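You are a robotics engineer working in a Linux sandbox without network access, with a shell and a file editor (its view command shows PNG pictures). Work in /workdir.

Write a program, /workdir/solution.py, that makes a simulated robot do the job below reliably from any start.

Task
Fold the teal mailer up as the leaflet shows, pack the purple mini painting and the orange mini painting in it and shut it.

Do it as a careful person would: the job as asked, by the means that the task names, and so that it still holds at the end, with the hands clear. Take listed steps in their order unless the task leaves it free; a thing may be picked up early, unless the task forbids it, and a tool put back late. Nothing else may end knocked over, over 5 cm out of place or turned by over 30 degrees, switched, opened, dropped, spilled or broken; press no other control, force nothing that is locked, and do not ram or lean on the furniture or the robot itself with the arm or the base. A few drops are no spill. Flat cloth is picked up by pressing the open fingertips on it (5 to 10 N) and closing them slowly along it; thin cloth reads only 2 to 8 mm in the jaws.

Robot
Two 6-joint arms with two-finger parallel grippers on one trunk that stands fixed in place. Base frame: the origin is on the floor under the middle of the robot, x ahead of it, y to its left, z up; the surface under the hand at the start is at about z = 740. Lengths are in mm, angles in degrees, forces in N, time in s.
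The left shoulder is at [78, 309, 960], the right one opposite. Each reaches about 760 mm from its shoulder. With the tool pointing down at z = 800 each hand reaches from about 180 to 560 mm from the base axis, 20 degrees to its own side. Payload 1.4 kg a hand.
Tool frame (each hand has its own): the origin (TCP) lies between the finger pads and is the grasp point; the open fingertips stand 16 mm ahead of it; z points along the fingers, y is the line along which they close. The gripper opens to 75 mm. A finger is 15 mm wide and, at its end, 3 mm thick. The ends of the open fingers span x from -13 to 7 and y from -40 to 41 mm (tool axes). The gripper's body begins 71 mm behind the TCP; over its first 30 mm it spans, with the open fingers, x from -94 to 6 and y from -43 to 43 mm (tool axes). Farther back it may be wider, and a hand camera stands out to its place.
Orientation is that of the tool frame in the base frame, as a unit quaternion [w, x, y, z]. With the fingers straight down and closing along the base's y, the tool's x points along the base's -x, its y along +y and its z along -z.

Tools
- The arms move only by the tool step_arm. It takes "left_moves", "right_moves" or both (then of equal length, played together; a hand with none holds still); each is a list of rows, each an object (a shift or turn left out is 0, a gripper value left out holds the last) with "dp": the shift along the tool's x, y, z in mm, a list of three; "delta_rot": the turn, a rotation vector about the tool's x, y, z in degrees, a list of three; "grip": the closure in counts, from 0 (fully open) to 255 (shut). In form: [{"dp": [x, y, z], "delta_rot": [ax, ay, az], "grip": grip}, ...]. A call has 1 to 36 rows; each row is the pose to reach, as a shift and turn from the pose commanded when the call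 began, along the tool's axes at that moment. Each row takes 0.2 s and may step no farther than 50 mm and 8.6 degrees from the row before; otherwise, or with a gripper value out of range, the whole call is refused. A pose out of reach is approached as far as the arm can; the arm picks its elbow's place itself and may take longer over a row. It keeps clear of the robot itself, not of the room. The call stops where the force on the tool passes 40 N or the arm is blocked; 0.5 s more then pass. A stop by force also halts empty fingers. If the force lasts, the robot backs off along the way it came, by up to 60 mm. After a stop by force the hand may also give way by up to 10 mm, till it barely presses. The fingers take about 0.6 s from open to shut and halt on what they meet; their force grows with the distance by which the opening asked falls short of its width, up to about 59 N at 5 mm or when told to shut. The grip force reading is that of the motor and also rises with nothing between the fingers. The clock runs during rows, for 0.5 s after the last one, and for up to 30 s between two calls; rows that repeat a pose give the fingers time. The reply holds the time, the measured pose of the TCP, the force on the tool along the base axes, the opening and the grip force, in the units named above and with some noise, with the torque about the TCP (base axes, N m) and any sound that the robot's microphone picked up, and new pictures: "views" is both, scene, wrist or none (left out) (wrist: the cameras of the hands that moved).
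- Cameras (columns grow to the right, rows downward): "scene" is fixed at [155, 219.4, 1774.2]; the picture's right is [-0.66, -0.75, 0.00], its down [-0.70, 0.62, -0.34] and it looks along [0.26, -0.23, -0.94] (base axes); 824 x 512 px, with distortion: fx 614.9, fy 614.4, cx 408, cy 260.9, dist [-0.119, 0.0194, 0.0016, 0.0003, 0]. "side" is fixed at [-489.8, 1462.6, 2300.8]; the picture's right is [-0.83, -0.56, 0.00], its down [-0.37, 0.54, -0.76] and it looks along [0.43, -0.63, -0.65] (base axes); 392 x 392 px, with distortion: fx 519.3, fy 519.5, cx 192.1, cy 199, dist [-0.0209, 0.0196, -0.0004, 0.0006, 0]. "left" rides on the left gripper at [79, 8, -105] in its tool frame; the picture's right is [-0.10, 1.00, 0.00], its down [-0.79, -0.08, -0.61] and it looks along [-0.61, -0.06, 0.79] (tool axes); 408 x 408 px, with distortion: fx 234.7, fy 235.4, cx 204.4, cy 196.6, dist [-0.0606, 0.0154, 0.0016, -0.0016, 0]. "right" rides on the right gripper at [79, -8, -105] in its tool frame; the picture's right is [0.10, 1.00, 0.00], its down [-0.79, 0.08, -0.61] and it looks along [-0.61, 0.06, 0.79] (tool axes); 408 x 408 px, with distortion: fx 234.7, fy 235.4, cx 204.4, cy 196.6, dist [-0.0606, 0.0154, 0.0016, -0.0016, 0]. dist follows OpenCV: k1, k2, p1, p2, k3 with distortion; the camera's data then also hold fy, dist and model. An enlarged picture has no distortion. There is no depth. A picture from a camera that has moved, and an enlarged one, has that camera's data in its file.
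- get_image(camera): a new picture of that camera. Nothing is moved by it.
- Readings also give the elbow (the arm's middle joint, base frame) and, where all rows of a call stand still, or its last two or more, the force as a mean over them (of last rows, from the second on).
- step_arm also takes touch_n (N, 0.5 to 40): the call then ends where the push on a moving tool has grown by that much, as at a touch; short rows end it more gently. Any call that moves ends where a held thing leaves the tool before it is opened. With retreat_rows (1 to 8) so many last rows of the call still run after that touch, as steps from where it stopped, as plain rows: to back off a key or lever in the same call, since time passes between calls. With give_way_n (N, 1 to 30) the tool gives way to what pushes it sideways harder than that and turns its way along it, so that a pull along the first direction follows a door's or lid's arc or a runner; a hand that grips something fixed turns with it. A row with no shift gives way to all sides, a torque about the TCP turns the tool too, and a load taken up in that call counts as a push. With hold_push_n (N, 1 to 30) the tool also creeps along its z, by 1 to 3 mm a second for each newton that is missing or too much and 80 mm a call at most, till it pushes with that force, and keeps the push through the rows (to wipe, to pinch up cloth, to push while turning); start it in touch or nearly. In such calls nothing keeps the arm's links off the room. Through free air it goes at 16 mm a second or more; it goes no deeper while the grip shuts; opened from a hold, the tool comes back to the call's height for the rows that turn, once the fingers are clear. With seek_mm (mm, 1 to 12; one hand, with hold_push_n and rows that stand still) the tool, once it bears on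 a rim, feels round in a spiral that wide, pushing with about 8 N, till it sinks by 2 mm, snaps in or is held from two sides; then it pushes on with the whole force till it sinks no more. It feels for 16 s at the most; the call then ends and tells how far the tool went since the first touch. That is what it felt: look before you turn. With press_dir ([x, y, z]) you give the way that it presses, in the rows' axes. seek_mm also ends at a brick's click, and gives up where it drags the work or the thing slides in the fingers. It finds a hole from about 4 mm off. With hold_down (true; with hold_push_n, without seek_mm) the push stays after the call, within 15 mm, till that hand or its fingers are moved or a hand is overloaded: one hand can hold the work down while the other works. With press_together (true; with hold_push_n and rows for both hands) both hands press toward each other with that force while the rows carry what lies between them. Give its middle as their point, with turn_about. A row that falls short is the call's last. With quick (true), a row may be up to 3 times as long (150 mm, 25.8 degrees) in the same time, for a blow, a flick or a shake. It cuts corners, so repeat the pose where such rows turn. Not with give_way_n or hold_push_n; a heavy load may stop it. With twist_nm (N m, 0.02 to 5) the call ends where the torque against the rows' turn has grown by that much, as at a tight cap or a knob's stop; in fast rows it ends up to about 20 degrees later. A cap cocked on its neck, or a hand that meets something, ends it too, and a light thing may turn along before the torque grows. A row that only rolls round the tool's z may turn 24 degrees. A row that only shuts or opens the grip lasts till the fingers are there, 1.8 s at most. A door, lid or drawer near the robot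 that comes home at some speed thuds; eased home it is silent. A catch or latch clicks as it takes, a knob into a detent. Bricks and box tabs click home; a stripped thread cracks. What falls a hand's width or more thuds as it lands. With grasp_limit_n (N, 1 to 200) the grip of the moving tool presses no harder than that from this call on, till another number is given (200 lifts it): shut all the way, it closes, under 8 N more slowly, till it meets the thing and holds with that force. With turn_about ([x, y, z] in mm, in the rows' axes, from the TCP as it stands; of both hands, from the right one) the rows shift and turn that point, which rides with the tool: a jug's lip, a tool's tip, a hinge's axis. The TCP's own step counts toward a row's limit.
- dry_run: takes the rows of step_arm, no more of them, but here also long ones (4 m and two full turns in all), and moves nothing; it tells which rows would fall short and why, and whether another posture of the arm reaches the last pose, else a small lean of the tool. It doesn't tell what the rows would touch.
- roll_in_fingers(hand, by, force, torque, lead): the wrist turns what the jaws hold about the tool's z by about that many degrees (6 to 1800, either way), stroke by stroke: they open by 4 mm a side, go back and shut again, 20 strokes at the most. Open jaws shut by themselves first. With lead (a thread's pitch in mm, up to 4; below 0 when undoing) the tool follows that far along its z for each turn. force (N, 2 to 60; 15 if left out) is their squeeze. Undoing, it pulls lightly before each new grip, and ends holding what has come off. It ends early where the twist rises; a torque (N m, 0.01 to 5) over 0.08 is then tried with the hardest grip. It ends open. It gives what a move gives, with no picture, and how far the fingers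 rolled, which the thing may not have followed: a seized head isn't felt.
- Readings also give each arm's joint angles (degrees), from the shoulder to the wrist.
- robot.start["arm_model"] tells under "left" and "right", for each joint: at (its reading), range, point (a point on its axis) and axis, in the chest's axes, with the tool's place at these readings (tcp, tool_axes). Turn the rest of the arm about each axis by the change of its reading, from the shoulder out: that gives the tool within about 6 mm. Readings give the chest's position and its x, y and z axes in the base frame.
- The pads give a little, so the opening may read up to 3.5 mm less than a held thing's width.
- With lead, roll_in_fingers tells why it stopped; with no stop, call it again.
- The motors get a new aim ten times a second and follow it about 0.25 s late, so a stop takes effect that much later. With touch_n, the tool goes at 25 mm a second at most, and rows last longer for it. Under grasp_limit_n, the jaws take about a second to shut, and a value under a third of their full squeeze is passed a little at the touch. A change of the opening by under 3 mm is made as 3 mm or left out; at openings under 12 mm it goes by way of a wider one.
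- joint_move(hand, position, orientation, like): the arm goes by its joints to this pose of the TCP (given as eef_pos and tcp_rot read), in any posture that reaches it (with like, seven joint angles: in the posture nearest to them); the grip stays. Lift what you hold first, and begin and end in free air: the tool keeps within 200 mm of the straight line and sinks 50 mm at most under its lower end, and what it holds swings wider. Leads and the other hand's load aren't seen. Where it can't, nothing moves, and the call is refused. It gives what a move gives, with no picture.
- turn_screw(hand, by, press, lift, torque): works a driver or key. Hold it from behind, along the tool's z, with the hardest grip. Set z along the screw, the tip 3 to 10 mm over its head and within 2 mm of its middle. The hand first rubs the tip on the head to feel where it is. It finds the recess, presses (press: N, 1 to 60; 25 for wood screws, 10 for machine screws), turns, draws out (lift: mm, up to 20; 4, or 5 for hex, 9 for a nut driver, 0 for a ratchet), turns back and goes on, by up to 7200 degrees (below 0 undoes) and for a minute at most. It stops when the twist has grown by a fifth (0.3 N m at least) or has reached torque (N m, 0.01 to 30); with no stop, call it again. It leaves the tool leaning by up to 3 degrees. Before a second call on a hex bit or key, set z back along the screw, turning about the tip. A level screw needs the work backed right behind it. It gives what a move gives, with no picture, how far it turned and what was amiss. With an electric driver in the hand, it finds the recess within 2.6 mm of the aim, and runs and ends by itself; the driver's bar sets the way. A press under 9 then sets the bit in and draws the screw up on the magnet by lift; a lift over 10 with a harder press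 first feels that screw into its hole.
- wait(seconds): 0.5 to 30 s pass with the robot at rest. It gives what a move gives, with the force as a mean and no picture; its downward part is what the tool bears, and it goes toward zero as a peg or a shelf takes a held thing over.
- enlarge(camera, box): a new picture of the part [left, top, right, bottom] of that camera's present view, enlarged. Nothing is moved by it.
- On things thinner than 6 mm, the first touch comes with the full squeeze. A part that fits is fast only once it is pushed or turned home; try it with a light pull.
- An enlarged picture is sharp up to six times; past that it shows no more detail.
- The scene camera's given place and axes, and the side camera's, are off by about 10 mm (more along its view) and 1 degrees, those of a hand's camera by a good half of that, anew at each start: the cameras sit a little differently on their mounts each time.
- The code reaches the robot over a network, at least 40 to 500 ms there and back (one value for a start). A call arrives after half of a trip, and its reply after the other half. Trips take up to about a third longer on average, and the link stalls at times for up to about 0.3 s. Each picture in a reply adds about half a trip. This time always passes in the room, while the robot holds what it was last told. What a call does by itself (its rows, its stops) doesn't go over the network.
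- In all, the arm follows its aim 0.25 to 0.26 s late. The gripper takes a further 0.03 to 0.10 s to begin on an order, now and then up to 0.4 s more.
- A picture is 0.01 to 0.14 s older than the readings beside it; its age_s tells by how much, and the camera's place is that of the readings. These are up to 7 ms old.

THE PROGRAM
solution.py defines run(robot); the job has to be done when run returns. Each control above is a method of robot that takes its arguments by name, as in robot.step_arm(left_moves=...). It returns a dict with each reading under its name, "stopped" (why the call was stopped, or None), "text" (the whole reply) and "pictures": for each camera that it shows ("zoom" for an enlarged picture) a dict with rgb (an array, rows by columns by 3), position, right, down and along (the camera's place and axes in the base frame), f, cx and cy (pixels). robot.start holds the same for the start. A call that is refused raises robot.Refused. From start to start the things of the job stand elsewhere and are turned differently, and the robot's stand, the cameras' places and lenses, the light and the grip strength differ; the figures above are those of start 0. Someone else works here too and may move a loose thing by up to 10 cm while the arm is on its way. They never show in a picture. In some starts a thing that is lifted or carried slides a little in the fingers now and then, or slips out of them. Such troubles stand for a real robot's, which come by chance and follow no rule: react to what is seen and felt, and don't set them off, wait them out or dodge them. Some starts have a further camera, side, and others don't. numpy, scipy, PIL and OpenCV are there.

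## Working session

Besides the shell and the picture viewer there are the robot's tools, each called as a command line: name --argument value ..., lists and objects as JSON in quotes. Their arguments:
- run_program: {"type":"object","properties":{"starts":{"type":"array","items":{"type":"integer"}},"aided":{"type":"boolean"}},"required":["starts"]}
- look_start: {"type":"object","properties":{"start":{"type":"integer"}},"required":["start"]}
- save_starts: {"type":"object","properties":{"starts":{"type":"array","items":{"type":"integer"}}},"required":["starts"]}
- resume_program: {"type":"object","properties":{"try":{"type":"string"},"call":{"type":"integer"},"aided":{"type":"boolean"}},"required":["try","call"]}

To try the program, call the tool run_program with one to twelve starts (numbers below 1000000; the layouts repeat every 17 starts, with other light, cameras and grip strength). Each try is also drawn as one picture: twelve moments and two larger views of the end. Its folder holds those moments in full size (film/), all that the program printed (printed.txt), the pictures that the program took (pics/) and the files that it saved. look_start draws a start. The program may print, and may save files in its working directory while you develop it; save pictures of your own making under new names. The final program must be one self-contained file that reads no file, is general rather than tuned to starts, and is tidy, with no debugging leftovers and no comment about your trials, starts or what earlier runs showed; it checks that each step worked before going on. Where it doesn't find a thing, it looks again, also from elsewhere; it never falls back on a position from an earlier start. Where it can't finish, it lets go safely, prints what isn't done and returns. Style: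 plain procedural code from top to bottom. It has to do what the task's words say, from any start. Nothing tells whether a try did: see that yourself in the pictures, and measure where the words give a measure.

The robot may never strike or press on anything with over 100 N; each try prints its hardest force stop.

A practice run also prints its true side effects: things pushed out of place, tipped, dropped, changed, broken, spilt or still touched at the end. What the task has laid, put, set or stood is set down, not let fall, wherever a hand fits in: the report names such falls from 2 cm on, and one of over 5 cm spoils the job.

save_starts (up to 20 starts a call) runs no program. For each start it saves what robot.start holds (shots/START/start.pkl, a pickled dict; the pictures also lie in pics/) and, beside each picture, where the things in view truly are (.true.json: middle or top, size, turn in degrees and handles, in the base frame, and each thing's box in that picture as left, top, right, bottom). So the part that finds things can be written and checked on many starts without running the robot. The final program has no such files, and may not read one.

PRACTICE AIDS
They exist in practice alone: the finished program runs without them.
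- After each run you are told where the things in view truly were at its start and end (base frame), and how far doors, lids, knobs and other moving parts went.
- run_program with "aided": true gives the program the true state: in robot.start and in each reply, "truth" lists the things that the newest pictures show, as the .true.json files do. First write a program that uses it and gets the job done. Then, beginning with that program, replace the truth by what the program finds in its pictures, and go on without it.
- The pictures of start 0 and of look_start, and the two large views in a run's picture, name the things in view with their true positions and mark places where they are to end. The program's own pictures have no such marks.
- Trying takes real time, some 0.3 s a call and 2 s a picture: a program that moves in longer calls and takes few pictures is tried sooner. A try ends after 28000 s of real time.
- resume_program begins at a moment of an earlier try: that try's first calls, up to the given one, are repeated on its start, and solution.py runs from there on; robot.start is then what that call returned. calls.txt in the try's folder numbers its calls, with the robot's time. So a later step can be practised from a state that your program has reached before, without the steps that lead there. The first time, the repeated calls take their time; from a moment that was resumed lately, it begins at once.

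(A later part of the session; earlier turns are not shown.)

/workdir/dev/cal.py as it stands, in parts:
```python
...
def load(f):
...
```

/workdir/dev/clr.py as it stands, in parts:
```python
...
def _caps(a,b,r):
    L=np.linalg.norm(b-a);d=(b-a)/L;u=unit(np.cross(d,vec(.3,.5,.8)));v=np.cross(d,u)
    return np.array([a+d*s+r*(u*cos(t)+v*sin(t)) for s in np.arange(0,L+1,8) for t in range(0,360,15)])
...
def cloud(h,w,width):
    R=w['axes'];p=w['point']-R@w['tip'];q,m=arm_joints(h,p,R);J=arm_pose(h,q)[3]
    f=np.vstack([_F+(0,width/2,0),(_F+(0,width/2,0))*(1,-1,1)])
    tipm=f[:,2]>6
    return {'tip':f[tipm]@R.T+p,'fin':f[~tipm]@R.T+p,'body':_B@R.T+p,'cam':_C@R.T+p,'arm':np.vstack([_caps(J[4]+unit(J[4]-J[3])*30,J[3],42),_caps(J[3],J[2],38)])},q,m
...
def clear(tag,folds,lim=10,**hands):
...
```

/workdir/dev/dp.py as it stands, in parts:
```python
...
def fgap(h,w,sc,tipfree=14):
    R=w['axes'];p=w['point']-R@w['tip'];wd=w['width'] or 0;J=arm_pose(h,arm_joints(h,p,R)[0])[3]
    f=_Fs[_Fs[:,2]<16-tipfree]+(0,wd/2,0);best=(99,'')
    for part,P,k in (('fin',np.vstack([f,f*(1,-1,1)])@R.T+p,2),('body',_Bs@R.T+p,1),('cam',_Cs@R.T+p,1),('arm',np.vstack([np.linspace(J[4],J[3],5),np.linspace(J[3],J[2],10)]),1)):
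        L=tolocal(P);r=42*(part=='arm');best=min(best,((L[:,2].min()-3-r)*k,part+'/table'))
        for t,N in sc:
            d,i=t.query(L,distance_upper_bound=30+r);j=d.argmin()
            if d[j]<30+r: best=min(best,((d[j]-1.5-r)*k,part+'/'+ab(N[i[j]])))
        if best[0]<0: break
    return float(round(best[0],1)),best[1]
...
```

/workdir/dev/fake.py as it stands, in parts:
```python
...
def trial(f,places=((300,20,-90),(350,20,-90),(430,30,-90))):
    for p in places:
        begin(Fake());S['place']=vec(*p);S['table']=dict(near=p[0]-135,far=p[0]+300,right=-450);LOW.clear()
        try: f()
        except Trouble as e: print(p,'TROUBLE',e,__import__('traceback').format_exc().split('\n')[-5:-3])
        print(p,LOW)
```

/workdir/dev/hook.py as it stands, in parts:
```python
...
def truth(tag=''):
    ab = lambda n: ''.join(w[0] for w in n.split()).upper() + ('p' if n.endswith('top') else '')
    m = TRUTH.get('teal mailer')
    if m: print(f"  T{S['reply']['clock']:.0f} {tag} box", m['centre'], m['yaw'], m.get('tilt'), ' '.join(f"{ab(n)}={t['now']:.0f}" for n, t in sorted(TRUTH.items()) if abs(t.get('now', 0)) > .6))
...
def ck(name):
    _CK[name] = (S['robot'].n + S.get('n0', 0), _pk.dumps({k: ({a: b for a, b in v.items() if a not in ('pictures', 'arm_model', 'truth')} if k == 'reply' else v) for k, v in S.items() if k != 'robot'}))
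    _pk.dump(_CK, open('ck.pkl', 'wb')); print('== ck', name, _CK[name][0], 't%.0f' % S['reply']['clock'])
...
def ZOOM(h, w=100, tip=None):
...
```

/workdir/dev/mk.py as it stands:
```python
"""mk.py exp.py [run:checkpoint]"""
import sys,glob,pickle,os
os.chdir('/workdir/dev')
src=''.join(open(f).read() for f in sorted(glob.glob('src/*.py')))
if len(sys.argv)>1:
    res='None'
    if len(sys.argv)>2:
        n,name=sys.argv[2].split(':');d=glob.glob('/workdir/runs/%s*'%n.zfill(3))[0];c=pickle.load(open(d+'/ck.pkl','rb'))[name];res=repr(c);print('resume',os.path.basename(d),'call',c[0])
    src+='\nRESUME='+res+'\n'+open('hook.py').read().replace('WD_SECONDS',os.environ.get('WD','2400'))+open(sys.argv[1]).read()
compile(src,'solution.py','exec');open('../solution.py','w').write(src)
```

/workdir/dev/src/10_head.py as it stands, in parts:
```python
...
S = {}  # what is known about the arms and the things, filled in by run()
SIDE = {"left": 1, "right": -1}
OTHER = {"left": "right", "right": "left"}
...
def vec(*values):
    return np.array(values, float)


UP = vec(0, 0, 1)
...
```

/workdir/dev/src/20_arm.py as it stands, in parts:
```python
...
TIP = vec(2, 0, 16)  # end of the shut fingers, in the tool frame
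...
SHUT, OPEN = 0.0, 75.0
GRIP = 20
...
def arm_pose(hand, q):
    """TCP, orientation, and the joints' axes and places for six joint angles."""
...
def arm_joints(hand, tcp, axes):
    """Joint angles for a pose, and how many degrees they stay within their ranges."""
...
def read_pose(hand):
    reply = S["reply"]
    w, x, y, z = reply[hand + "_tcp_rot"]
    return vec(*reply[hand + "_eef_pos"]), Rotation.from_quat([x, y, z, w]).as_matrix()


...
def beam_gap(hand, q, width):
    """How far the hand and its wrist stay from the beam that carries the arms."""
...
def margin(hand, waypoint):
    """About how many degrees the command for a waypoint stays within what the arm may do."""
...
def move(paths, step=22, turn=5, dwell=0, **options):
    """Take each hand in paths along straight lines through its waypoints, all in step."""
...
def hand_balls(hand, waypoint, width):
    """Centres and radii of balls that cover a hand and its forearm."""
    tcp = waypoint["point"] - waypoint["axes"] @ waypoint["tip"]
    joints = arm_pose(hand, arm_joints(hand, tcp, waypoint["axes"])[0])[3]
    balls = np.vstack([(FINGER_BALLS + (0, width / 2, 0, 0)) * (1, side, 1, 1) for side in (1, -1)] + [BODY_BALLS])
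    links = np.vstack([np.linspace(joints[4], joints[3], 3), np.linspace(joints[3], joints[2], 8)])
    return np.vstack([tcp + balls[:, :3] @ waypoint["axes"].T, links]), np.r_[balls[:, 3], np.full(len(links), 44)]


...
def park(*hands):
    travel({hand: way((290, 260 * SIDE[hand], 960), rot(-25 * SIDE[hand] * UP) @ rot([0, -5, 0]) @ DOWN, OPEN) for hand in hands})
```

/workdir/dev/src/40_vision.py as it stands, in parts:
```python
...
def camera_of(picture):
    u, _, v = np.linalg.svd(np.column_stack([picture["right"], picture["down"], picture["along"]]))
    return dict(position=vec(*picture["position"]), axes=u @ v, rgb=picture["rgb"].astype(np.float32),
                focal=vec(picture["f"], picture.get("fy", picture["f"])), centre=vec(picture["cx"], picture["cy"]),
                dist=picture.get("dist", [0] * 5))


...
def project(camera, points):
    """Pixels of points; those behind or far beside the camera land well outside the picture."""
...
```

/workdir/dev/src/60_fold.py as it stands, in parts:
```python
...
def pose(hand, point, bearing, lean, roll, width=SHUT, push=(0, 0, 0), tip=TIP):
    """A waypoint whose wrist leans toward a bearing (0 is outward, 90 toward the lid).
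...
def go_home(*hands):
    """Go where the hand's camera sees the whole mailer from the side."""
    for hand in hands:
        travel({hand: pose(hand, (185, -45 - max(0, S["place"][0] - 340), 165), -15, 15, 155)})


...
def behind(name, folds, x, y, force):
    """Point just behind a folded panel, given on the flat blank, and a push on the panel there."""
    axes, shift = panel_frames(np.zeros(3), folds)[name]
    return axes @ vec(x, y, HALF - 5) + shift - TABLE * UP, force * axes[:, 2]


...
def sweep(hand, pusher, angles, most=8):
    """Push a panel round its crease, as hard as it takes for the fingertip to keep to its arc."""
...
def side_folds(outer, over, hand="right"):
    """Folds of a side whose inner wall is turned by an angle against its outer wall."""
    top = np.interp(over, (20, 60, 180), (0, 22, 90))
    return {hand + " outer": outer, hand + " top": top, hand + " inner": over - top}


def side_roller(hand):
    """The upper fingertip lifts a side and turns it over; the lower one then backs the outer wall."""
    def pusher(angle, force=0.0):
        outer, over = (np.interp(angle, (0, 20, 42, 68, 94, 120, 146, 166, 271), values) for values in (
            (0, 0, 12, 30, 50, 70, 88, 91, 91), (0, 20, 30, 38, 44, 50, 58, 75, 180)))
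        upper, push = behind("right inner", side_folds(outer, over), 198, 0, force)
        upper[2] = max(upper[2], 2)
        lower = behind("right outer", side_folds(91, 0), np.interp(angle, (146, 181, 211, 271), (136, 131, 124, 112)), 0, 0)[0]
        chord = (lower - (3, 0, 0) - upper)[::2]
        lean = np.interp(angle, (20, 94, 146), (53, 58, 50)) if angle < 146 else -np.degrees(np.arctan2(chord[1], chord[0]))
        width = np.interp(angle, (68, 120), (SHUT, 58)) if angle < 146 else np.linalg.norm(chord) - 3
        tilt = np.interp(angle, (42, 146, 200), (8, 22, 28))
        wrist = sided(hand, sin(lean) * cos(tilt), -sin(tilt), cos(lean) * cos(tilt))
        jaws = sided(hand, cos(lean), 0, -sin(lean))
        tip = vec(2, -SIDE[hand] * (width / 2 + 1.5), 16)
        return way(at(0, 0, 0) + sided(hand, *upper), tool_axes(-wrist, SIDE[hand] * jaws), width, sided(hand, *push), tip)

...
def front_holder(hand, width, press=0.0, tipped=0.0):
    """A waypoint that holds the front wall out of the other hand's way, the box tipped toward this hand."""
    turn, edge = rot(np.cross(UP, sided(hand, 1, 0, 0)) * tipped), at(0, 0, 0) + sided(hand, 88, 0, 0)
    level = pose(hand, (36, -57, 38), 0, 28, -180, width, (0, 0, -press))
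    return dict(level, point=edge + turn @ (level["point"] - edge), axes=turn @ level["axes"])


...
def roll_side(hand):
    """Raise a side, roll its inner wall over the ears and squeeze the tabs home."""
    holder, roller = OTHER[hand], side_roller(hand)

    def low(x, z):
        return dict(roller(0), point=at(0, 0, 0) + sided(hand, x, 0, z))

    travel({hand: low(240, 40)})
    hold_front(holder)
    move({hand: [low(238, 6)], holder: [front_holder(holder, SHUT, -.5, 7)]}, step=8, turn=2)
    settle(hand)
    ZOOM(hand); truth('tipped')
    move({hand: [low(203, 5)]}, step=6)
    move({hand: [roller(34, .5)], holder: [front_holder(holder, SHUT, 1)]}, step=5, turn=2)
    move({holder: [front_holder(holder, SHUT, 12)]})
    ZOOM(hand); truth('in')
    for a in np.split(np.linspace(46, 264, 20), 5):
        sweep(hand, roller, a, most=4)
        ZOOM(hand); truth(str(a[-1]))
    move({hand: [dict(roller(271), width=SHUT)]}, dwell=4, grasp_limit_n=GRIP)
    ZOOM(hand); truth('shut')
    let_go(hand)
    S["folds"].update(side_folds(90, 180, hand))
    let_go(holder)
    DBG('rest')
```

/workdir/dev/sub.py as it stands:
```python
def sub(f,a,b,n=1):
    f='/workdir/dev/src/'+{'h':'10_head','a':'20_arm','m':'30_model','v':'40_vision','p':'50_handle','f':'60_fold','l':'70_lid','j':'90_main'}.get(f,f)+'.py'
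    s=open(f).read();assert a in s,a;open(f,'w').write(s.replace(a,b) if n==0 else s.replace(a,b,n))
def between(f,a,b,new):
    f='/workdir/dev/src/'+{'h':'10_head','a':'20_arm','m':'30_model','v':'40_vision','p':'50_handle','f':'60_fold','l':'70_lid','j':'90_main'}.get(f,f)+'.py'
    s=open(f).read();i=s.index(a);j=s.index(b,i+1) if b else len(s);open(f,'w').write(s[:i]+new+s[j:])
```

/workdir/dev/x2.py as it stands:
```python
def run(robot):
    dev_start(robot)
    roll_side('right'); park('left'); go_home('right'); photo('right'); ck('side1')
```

View /tmp/m.png

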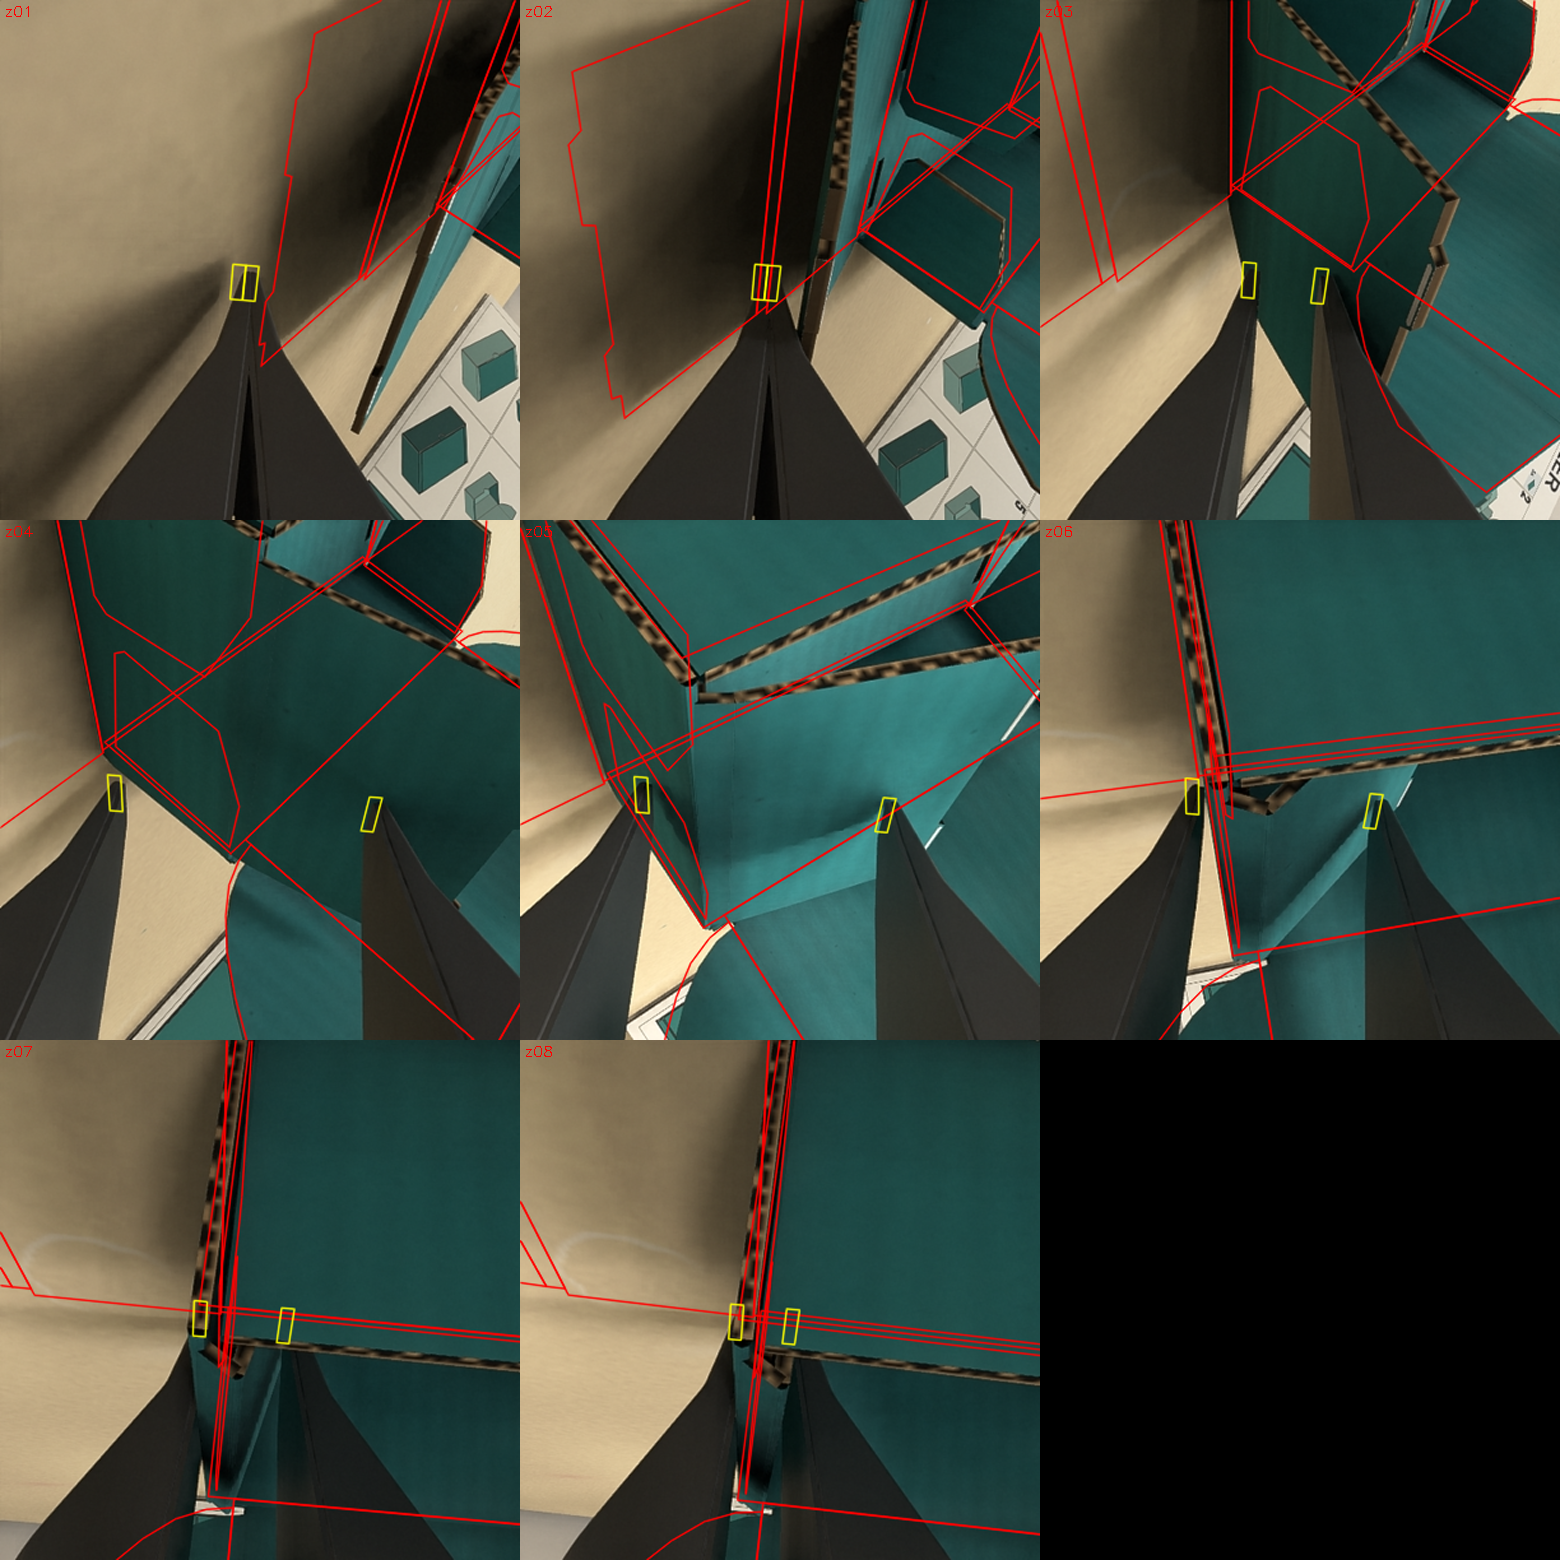

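View /workdir/runs/056_start11/film.png

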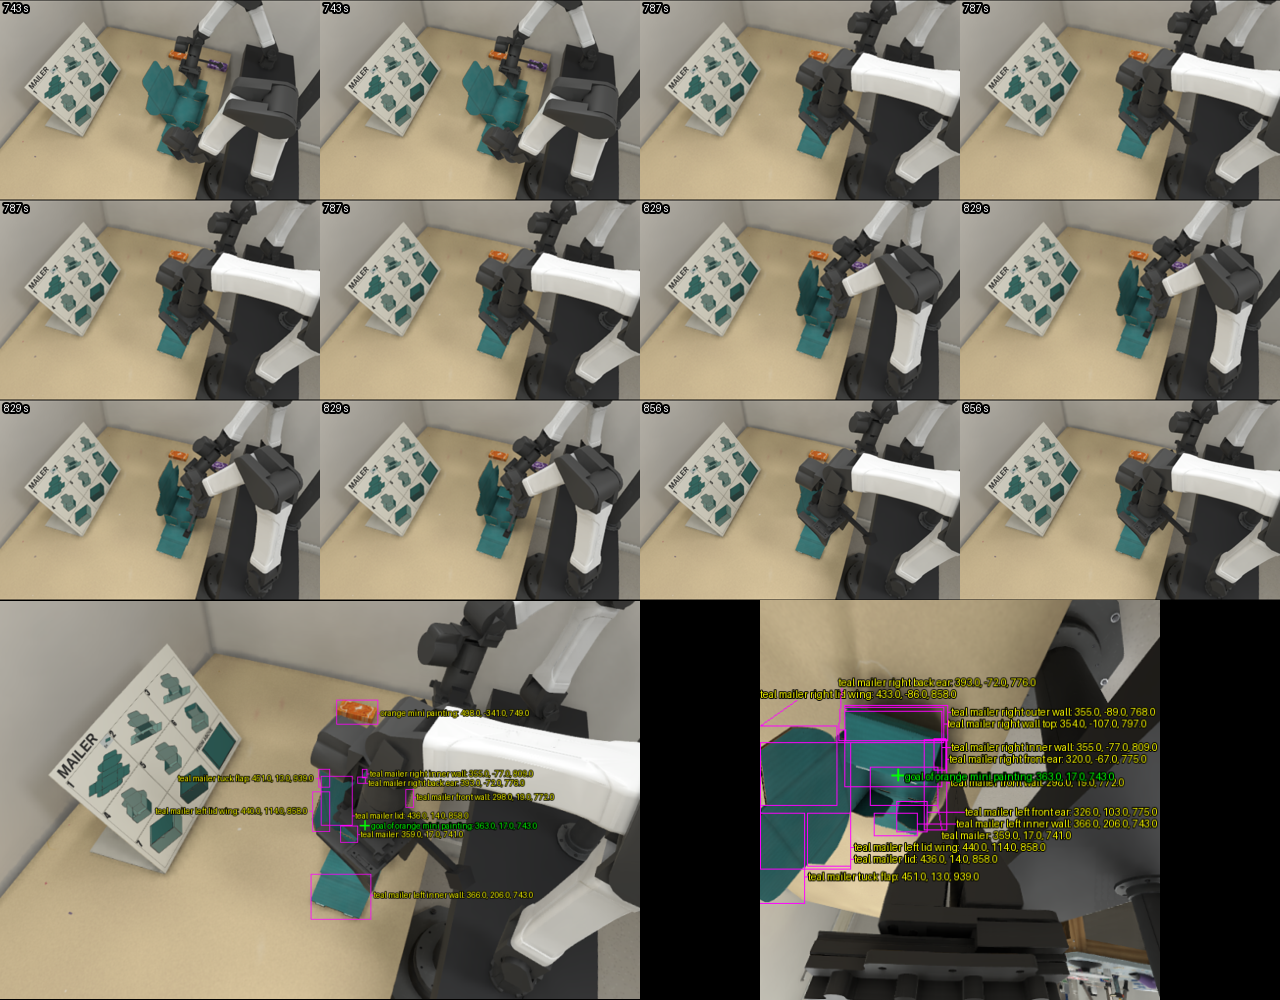

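```bash
cd /workdir/dev; cat clr.py | head -70; cat opt.py; tail -30 ../runs/056_start11/calls.txt | cut -c1-250; grep -rh "leant" ../runs/*/printed.txt | sort | uniq -c | sort -rn | head -20; grep -rl "leant" ../runs/*/printed.txt
```

```text
import glob
exec(''.join(open(f).read() for f in sorted(glob.glob('/workdir/dev/src/*.py'))))
from scipy.spatial import cKDTree
np.set_printoptions(precision=0,suppress=True,linewidth=200)
def _box(x0,x1,y0,y1,z0,z1,s=5):
    g=np.stack(np.meshgrid(*[np.linspace(a,b,max(2,int((b-a)/s)+1)) for a,b in((x0,x1),(y0,y1),(z0,z1))],indexing='ij'),-1)
    m=np.ones(g.shape[:3],bool);m[1:-1,1:-1,1:-1]=0;return g[m]
ZS=[-60,-50,-47,-40,-30,-20,-10,0,16]
_F=np.vstack([_box(np.interp(z,ZS,[-95,-95,-95,-73,-55,-42,-31,-20,-3]),7,0,np.interp(z,ZS,[23,23,21,17,13,9.5,7,5,2.5]),z,z,2.5) for z in np.arange(16,-60,-2.)])
def _caps(a,b,r):
    L=np.linalg.norm(b-a);d=(b-a)/L;u=unit(np.cross(d,vec(.3,.5,.8)));v=np.cross(d,u)
    return np.array([a+d*s+r*(u*cos(t)+v*sin(t)) for s in np.arange(0,L+1,8) for t in range(0,360,15)])
_B=np.vstack([_box(-95,7,-43,43,-84,-56),_caps(vec(-44,0,-84),vec(-44,0,-200),29),_box(-95,-70,-15,15,-105,-84)])
_C=np.vstack([_caps(vec(-16,0,-119),vec(75,0,-119),5),_box(72,99,-20,20,-132,-104)])
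def cloud(h,w,width):
    R=w['axes'];p=w['point']-R@w['tip'];q,m=arm_joints(h,p,R);J=arm_pose(h,q)[3]
    f=np.vstack([_F+(0,width/2,0),(_F+(0,width/2,0))*(1,-1,1)])
    tipm=f[:,2]>6
    return {'tip':f[tipm]@R.T+p,'fin':f[~tipm]@R.T+p,'body':_B@R.T+p,'cam':_C@R.T+p,'arm':np.vstack([_caps(J[4]+unit(J[4]-J[3])*30,J[3],42),_caps(J[3],J[2],38)])},q,m
def pdist(P,name,fr):
    L=(P-fr[1])@fr[0];c=vec(*PANELS[name][3]);n=np.roll(c,-1,0);e=n-c
    t=np.clip((((L[:,None,:2]-c)*e).sum(2))/(e*e).sum(1),0,1);d=np.linalg.norm(L[:,None,:2]-c-t[...,None]*e,axis=2).min(1)
    x,y=L[:,0,None],L[:,1,None]
    ins=(((c[:,1]>y)!=(n[:,1]>y))&(x<c[:,0]+(y-c[:,1])*e[:,0]/(e[:,1]+1e-9))).sum(1)%2==1
    return np.hypot(np.where(ins,0,d),np.maximum(abs(L[:,2]-1.5)-1.5,0)).min()
def ab(n): return ''.join(w[0] for w in n.split()).upper() if ' ' in n else n
def clear(tag,folds,lim=10,**hands):
    fr=panel_frames(S['place'],folds);out=[];cl={}
    for h,w in hands.items():
        c,q,m=cloud(h,w,w['width'] or 0);cl[h]=np.vstack(list(c.values()));o=[f'{h[0]} m{m:.0f}']
        if m<3: o.append(str(q))
        for part,P in c.items():
            if part!='tip' and P[:,2].min()-TABLE<lim and part!='fin' or part=='fin' and P[:,2].min()-TABLE<4: o.append(f'{part}/table {P[:,2].min()-TABLE:.0f}')
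            if part=='tip': continue
            b=P[(P[:,2]>800)&(P[:,2]<930)]
            if len(b) and b[:,0].min()<175 and part!='arm': o.append(f'{part}/beam x{b[:,0].min():.0f}')
            Pn=P[np.linalg.norm(P-at(0,0,50),axis=1)<330]
            for n in fr:
                if not len(Pn): break
                d=pdist(Pn,n,fr[n])
                if d<(lim if part!='fin' else lim*.4): o.append(f'{part}/{ab(n)} {d:.0f}')
        if h=='right' and cl[h][:,1].min()<-390: o.append('ymin %.0f'%cl[h][:,1].min())
        out.append(' '.join(o))
    if len(cl)==2:
        d=cKDTree(cl['left']).query(cl['right'])[0].min();out.append('hands %.0f'%d)
    print(tag,' | '.join(out))
S.update(place=vec(370,20,-90),left=dict(zero=np.zeros(6)),right=dict(zero=np.zeros(6)))
X,Y=vec(0,-1,0),vec(1,0,0)
from clr import *
import clr,itertools
from functools import lru_cache
def _pts(n):
    c=vec(*PANELS[n][3]);g=np.stack(np.meshgrid(np.arange(c[:,0].min(),c[:,0].max(),3),np.arange(c[:,1].min(),c[:,1].max(),3)),-1).reshape(-1,2)
    g=g[[cv2.pointPolygonTest(np.float32(c),tuple(map(float,p)),False)>=0 for p in g]]
    return np.vstack([np.c_[g,np.full(len(g),1.5)],EDGES[n][0]])
PT={n:_pts(n) for n in PANELS}
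def scene(folds,skip=(),extra=None):
    fr=panel_frames(vec(0,0,0),folds);P=[];N=[]
    for n in fr:
        p=PT[n]@fr[n][0].T+fr[n][1]-(0,0,TABLE)
        if n in skip or p[:,2].max()<4: continue
        P.append(p);N+=[n]*len(p)
    if extra is not None: P.append(extra);N+=['other']*len(extra)
    if not P: P=[vec([0,0,-500])];N=['none']
    return cKDTree(np.vstack(P)),N
def tolocal(P): return (P-at(0,0,0))@rot([0,0,S['place'][2]])
def gap(h,w,sc,tipfree=14):
    """min clearance (mm) and its name"""
    c,q,m=cloud(h,w,w['width'] or 0);best=(99,'')
    R=w['axes'];p=w['point']-R@w['tip']
    for part,P in c.items():
        if part=='tip': continue
        k=1
        if part=='fin':
            z=((P-p)@R)[:,2];P=P[z<16-tipfree][::3];k=2
        else: P=P[::2]
        L=tolocal(P);best=min(best,((L[:,2].min()-3)*k,part+'/table'))
        for t,N in sc:
            d,i=t.query(L,distance_upper_bound=40)
            j=d.argmin()
            if d[j]<40: best=min(best,((d[j]-1.5)*k,part+'/'+ab(N[i[j]])))
    return best
def handcloud(h,w): return tolocal(np.vstack(list(cloud(h,w,w['width'] or 0)[0].values())))
def search(h,make,grid,sc,xs=(295,375),top=6,cap=25,tipfree=14):
    """make(**params) -> list of (way, scenes or None)"""
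    out=[]
    for vals in itertools.product(*grid.values()):
        kw=dict(zip(grid,vals));m=99
        for x in xs:
            S['place']=vec(x,20,-90);ws=make(**kw);m=min([m]+[margin(h,w) for w,_ in ws])
            if m<2: break
        if m<2: continue
        g=(99,'')
        for w,s in ws:
            g=min(g,gap(h,w,s or sc,tipfree))
            if g[0]<1: break
        out.append((float(round(min(g[0],cap,2.5*m),1)),round(m),round(g[0]),g[1],kw))
    out.sort(key=lambda o:(-o[0],-o[1]))
    for o in out[:top]: print(o)
    if not out: print('none')
453 817.9 s step_arm
454 819.2 s step_arm
455 820.6 s step_arm
456 821.9 s step_arm
457 822.2 s enlarge
458 823.7 s step_arm
459 825.2 s step_arm
460 826.4 s step_arm
461 827.5 s step_arm
462 827.8 s enlarge
463 829.0 s step_arm
464 830.2 s step_arm
465 831.4 s step_arm
466 832.5 s step_arm
467 832.7 s enlarge
468 834.0 s step_arm
469 835.7 s step_arm
470 837.2 s step_arm
471 838.1 s step_arm
472 838.4 s enlarge
473 840.4 s step_arm
474 840.7 s enlarge
475 842.2 s step_arm
476 843.5 s step_arm
477 846.3 s step_arm
478 847.6 s step_arm
479 847.9 s enlarge
480 851.6 s step_arm
481 855.3 s step_arm
482 855.6 s get_image
      2   >> the right forearm leant on something, up to 9 N
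      2   >> the right forearm leant on something, up to 17 N
      1 [253:F1.3 e1,3,6]  >> the right forearm leant on something, up to 11 N
      1 [230:F1.2 e0,3,4][241:F1.3 e1,3,4]  >> the right forearm leant on something, up to 6 N
      1   >> the right forearm leant on something, up to 8 N
      1   >> the right forearm leant on something, up to 18 N
      1   >> the right forearm leant on something, up to 16 N
../runs/055_start11/printed.txt
../runs/056_start11/printed.txt
```

View /workdir/runs/056_start11/film/06_829s.png

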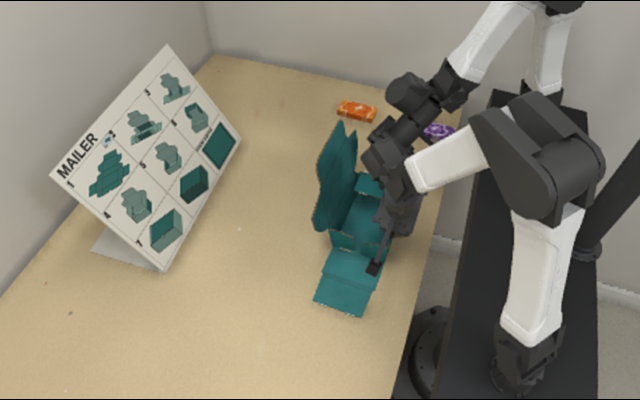

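```bash
cd /workdir/dev; cat > g3.py <<'E'
from opt import *
S['place']=vec(366,21,-91)
for h in SIDE: S[h].update(tip=TIP)
hold=front_holder('left',0,12)
cl,q,m=cloud('left',hold,3);print('left',q,m)
JL=arm_pose('left',q)[3];print(JL)
r=side_roller('right')
for a in (172,218,230,241,253,264,271):
    w=r(a);c,q,m=cloud('right',w,w['width']);J=arm_pose('right',q)[3]
    o=[]
    for pa,P in c.items():
        for pb,Q in cl.items():
            d=cKDTree(Q).query(P)[0].min()
            if d<50:o.append(f'{pa}-{pb} {d:.0f}')
    print(a,q,round(m),'beam',round(beam_gap('right',q,w['width'])),J[2],J[3],J[4],o)
    clear('',{'front':90,'back':79})
    clear('   ',{'front':90,'back':79},lim=30,right=w)
E
python3 g3.py; grep -n -B3 -A3 leant ../runs/055_start11/printed.txt | cut -c1-220; cat ../runs/056_start11/pics/543_zoom.json | head -50
```

```text
left [-38.  21.  37.  14. -22.  49.] 48.21766828499487
[[  60.  300.  960.]
 [  76.  288.  960.]
 [ 150.  229. 1206.]
 [ 293.  117. 1031.]
 [ 310.  103.  961.]
 [ 310.  103.  961.]]
172 [ 28.  19.  49. -20.  16.  44.] 36 beam 53 [ 154. -250. 1209.] [ 284. -181. 1005.] [ 328. -158.  949.] ['fin-fin 43', 'fin-body 47']
 
    r m36 body/RW 25
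218 [39. 22. 38. -0. -7. 41.] 47 beam 47 [ 154. -225. 1204.] [ 290. -115. 1022.] [319. -92. 958.] ['fin-fin 32', 'fin-body 35', 'body-fin 29', 'body-body 34']
 
    r m47 body/RW 29
230 [ 41.  24.  34.   5. -12.  41.] 51 beam 46 [ 158. -216. 1200.] [ 294.  -99. 1023.] [319. -77. 957.] ['fin-fin 35', 'fin-body 37', 'body-fin 23', 'body-body 28']
 
    r m51 body/RW 29
241 [ 42.  26.  31.   9. -16.  41.] 54 beam 46 [ 162. -208. 1196.] [ 298.  -85. 1022.] [320. -65. 955.] ['fin-fin 40', 'fin-body 41', 'body-fin 20', 'body-body 23', 'arm-body 43']
 
    r m54 body/lid 30 body/RW 29
253 [ 43.  29.  28.  13. -19.  41.] 57 beam 46 [ 166. -199. 1192.] [ 301.  -71. 1021.] [320. -54. 951.] ['fin-fin 45', 'fin-body 45', 'body-fin 19', 'body-body 21', 'arm-fin 41', 'arm-body 31']
 
    r m57 body/lid 29 body/RW 29
264 [ 44.  30.  26.  16. -22.  41.] 59 beam 47 [ 169. -193. 1188.] [ 303.  -63. 1019.] [320. -47. 948.] ['fin-fin 50', 'body-fin 22', 'body-body 22', 'cam-fin 48', 'arm-fin 36', 'arm-body 24']
 
    r m59 body/front 26 body/lid 28 body/RW 29
271 [ 44.  31.  26.  16. -22.  41.] 59 beam 46 [ 170. -192. 1187.] [ 304.  -62. 1017.] [320. -47. 947.] ['body-fin 24', 'body-body 24', 'cam-fin 49', 'arm-fin 34', 'arm-body 23']
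 
    r m59 body/front 25 body/lid 28 body/RFE 30 body/RW 28
3-  T787  box [356.0, 13.0, 741.0] -91.0 0 BW=81 FW=82 LBE=90 LFE=91 LWTp=1 L=1 RBE=84 RFE=92 RIW=1 RLW=-2 RWTp=1 TF=-1
4-== ck ears 434 t787
5-   t815 r [154.4  -0.5   4.6] e[-0.9 -0.2  1.6] o58.3/9.7
6:  >> the right forearm leant on something, up to 17 N
7:  >> the right forearm leant on something, up to 18 N
8:  >> the right forearm leant on something, up to 17 N
9-   t827 r [113.1  46.9   2.1] e[-42.2  47.3  -0.9] o50.5/0.0
10-  T827 pinch box [258.0, -20.0, 742.0] -45.0 0 BW=51 FW=92 LBE=90 LFE=91 LWTp=1 L=-2 RBE=84 RFE=92 RIW=1 TF=-1
11:  >> the right forearm leant on something, up to 16 N
12-  T842 inner box [263.0, -18.0, 742.0] -46.0 0 BW=60 FW=87 LBE=90 LFE=90 LWTp=1 L=-2 RBE=84 RFE=92 RIW=1 RLW=-2 RWTp=-1 TF=-1
13-== ck pinched 457 t842
14-  >> left hand out of reach, approached as far as the arm can: row 11 (row 11: the arm would meet the robot's body; short by 23.0 mm and 2.0 degrees)
{"position": [234.2, -68.4, 842.5], "right": [-0.0038, 0.9932, -0.1171], "down": [0.4406, 0.1067, 0.8914], "along": [0.8978, -0.0483, -0.4379], "f": 466.2, "cx": 204.1, "cy": 247.1, "age_s": 0.033}
```

```bash
cd /workdir/dev; cat > g4.py <<'E'
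from clr import *
import pickle
ims=[]
for st,cam in ((0,'scene'),(0,'side'),(3,'scene'),(5,'scene')):
    s=pickle.load(open(f'../shots/{st}/start.pkl','rb'))
    if cam not in s['pictures']: continue
    c=camera_of(s['pictures'][cam]);S['reply']=s
    for h in SIDE:
        q=arm_joints(h,*read_pose(h))[0];tcp,axes,jo,J=arm_pose(h,q)
        u=project(c,J[4]);w=70 if cam=='scene' else 40;k=400/(2*w)
        M=np.float32([[k,0,200-k*u[0]],[0,k,200-k*u[1]]])
        im=cv2.warpAffine(np.uint8(255*(c['rgb'][...,::-1]/255)**.6),M,(400,400),flags=cv2.INTER_CUBIC)
        P=lambda p:tuple(np.int32((project(c,p)-u)*k+200))
        for a,b in ((J[2],J[3]),(J[3],J[4]),(J[4],J[4]+axes[:,2]*166)): cv2.line(im,P(a),P(b),(0,0,255),1)
        for d in (25,50,75,100): cv2.circle(im,P(J[4]+jo[4]*d),2,(0,255,0),-1)
        for d in (-50,50): cv2.circle(im,P(J[3]+jo[3]*d),2,(255,255,0),-1)
        ims.append(im)
cv2.imwrite('/tmp/m.png',np.vstack([np.hstack(ims[:4]),np.hstack(ims[4:8])]))
E
python3 g4.py
```

```text
(no output)
```

View /tmp/m.png

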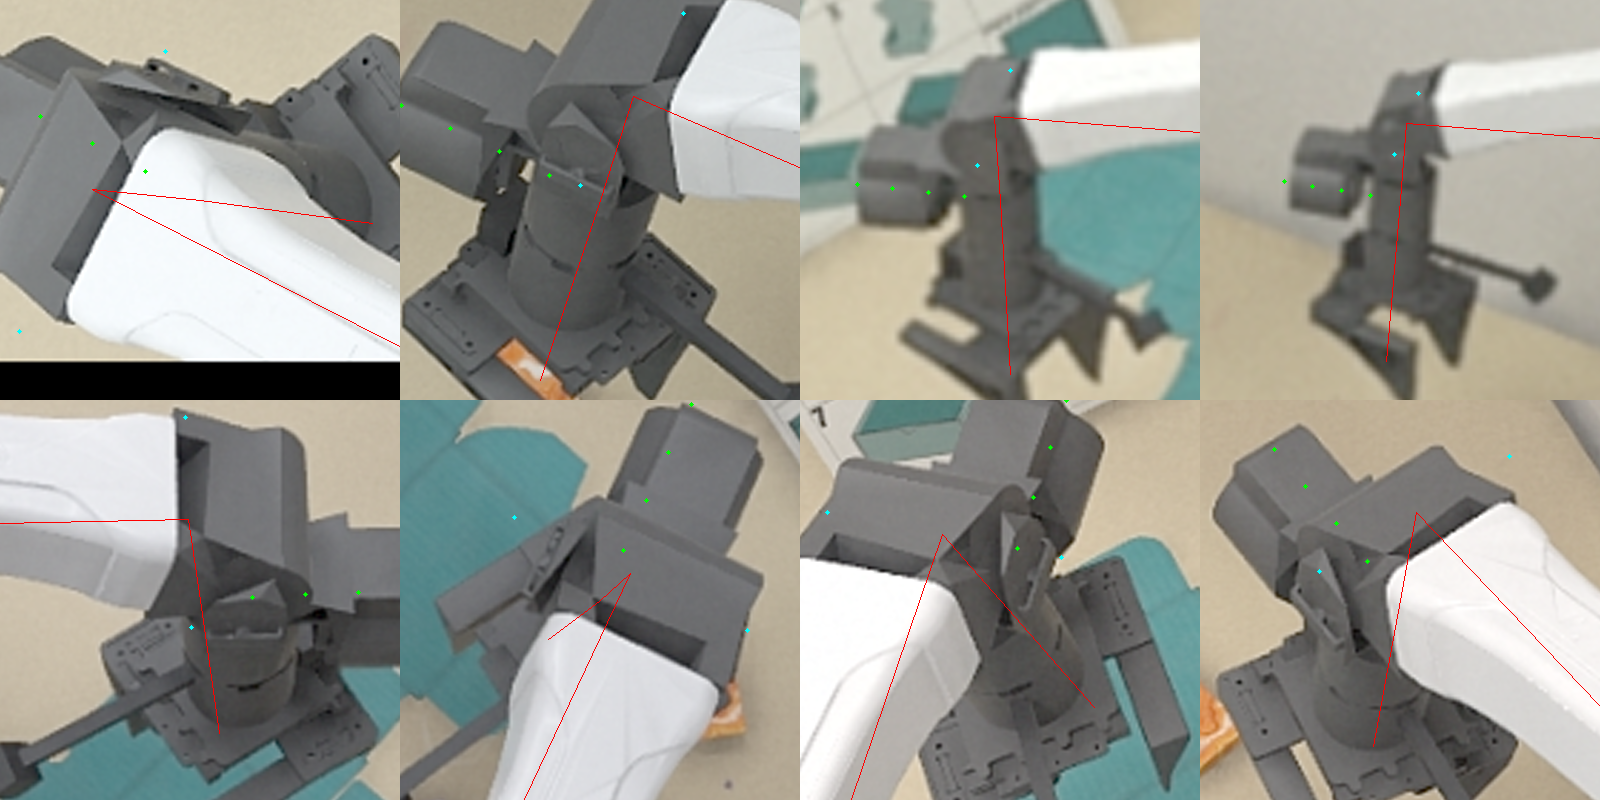

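```bash
cd /workdir/dev; python3 - <<'E'
from sub import *
sub('a','''    joints = arm_pose(hand, arm_joints(hand, tcp, waypoint["axes"])[0])[3]
    balls''','''    _, _, spindles, joints = arm_pose(hand, arm_joints(hand, tcp, waypoint["axes"])[0])
    balls''')
sub('a','''    links = np.vstack([np.linspace(joints[4], joints[3], 3), np.linspace(joints[3], joints[2], 8)])
''','''    links = np.vstack([np.linspace(joints[4], joints[3], 3), np.linspace(joints[3], joints[2], 8), joints[4] + 64 * spindles[4]])
''')
s=open('clr.py').read()
s=s.replace("J=arm_pose(h,q)[3]\n    f=","_,_,A,J=arm_pose(h,q)\n    f=").replace("_caps(J[3],J[2],38)])","_caps(J[3],J[2],38),_caps(J[4],J[4]+96*A[4],33),_caps(J[4]+95*A[4],J[4]+96*A[4],16)])")
open('clr.py','w').write(s)
s=open('dp.py').read()
s=s.replace("J=arm_pose(h,arm_joints(h,p,R)[0])[3]","_,_,A,J=arm_pose(h,arm_joints(h,p,R)[0])").replace("np.linspace(J[3],J[2],10)])","np.linspace(J[3],J[2],10),J[4]+32*A[4],J[4]+62*A[4]])")
open('dp.py','w').write(s)
E
cat > g3.py <<'E'
from opt import *
for h in SIDE: S[h].update(tip=TIP)
r=side_roller('right')
for pl in ((366,21,-91),(360,0,-90),(376,40,-90)):
  S['place']=vec(*pl)
  R={a:cloud('right',r(a),r(a)['width'])[0] for a in (172,230,264)}
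  T={a:cKDTree(np.vstack(list(c.values()))) for a,c in R.items()}
  for x,lean in ((36,28),(36,38),(36,48),(50,28),(50,38),(50,48),(60,30),(60,40)):
    hold=pose('left',(x,-57,38),0,lean,-180,0,(0,0,-12))
    cl,q,m=cloud('left',hold,3)
    print(pl,x,lean,round(margin('left',hold)),[round(T[a].query(np.vstack(list(cl.values())))[0].min()) for a in T],end=' ')
    clear('',{'back':79,'left front ear':90,'left back ear':90},lim=14,left=hold)
E
python3 g3.py
```

```text
(366, 21, -91) 36 28 24 [43, 16, 1]  l m48
(366, 21, -91) 36 38 24 [62, 43, 18]  l m41
(366, 21, -91) 36 48 24 [82, 63, 52]  l m36
(366, 21, -91) 50 28 25 [57, 31, 3]  l m46
(366, 21, -91) 50 38 24 [76, 57, 34]  l m40
(366, 21, -91) 50 48 25 [96, 77, 61]  l m35 fin/LFE 5
(366, 21, -91) 60 30 25 [71, 49, 17]  l m44
(366, 21, -91) 60 40 25 [90, 71, 52]  l m38 fin/LFE 3
(360, 0, -90) 36 28 22 [43, 21, 1]  l m50
(360, 0, -90) 36 38 22 [62, 43, 15]  l m42
(360, 0, -90) 36 48 22 [82, 63, 49]  l m35
(360, 0, -90) 50 28 22 [57, 33, 3]  l m48
(360, 0, -90) 50 38 22 [76, 57, 30]  l m40
(360, 0, -90) 50 48 22 [96, 77, 64]  l m34 fin/LFE 5
(360, 0, -90) 60 30 22 [71, 49, 12]  l m45
(360, 0, -90) 60 40 22 [90, 71, 48]  l m38 fin/LFE 3
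(376, 40, -90) 36 28 28 [43, 18, 2]  l m48
(376, 40, -90) 36 38 27 [62, 43, 22]  l m41
(376, 40, -90) 36 48 27 [82, 63, 53]  l m36
(376, 40, -90) 50 28 28 [57, 33, 3]  l m46
(376, 40, -90) 50 38 27 [76, 57, 37]  l m40
(376, 40, -90) 50 48 28 [96, 77, 62]  l m35 fin/LFE 5
(376, 40, -90) 60 30 28 [71, 51, 21]  l m44
(376, 40, -90) 60 40 28 [90, 71, 56]  l m38 fin/LFE 3
```

```bash
cd /workdir/dev; python3 - <<'E'
from sub import *
sub('f','(36, -57, 38), 0, 28, -180','(38, -57, 38), 0, 46, -180')
sub('f','''        upper, push = behind("right inner", side_folds(outer, over), 198, 0, force)''','''        upper, push = behind("right inner", side_folds(outer, over), np.interp(angle, (120, 166, 271), (198, 191, 208)), 0, force)''')
sub('f','(136, 131, 124, 112)','(136, 131, 122, 104)')
sub('f','''    for a in np.split(np.linspace(46, 264, 20), 5):
        sweep(hand, roller, a, most=4)
        ZOOM(hand); truth(str(a[-1]))
    move({hand: [dict(roller(271), width=SHUT)]}, dwell=4, grasp_limit_n=GRIP)
    ZOOM(hand); truth('shut')
''','''    sweep(hand, roller, np.linspace(46, 166, 11), most=4)
    ZOOM(hand); truth('166'); ck('r166')
    for a in np.split(np.linspace(178, 259, 8), 4):
        sweep(hand, roller, a, most=4)
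        ZOOM(hand); truth(str(a[-1]))
    move({hand: [dict(roller(271), width=SHUT, push=-3 * UP)]}, dwell=4, grasp_limit_n=10)
    ZOOM(hand); truth('shut')
    if not S["clicks"]:
        move({hand: [dict(roller(271), width=SHUT, push=-18 * UP)]}, dwell=4, grasp_limit_n=GRIP)
        ZOOM(hand); truth('pressed')
''')
sub('f',"    ZOOM(hand); truth('tipped')\n","    truth('tipped')\n")
E
cat > fk.py <<'E'
from fake import *
import time
clr.rep=clr.truth=clr.peek=clr.ck=lambda *a:None
def full(): return {'front':82,'back':81,**{f'{h} {e} ear':88 for h in SIDE for e in ('front','back')}}
def f():
    S['folds']=full()
    for h in SIDE: S[h]['pose']=read_pose(h)
    park('left');go_home('right')
    for h in ('right',): roll_side(h);park(OTHER[h]);go_home(h)
t=time.time();trial(f,((360,0,-90),(376,40,-90)));print(time.time()-t)
E
python3 fk.py; python3 mk.py x2.py 55:ears
```

```text
(360, 0, -90) {}
(376, 40, -90) {}
1.2716829776763916
resume 055_start11 call 434
```

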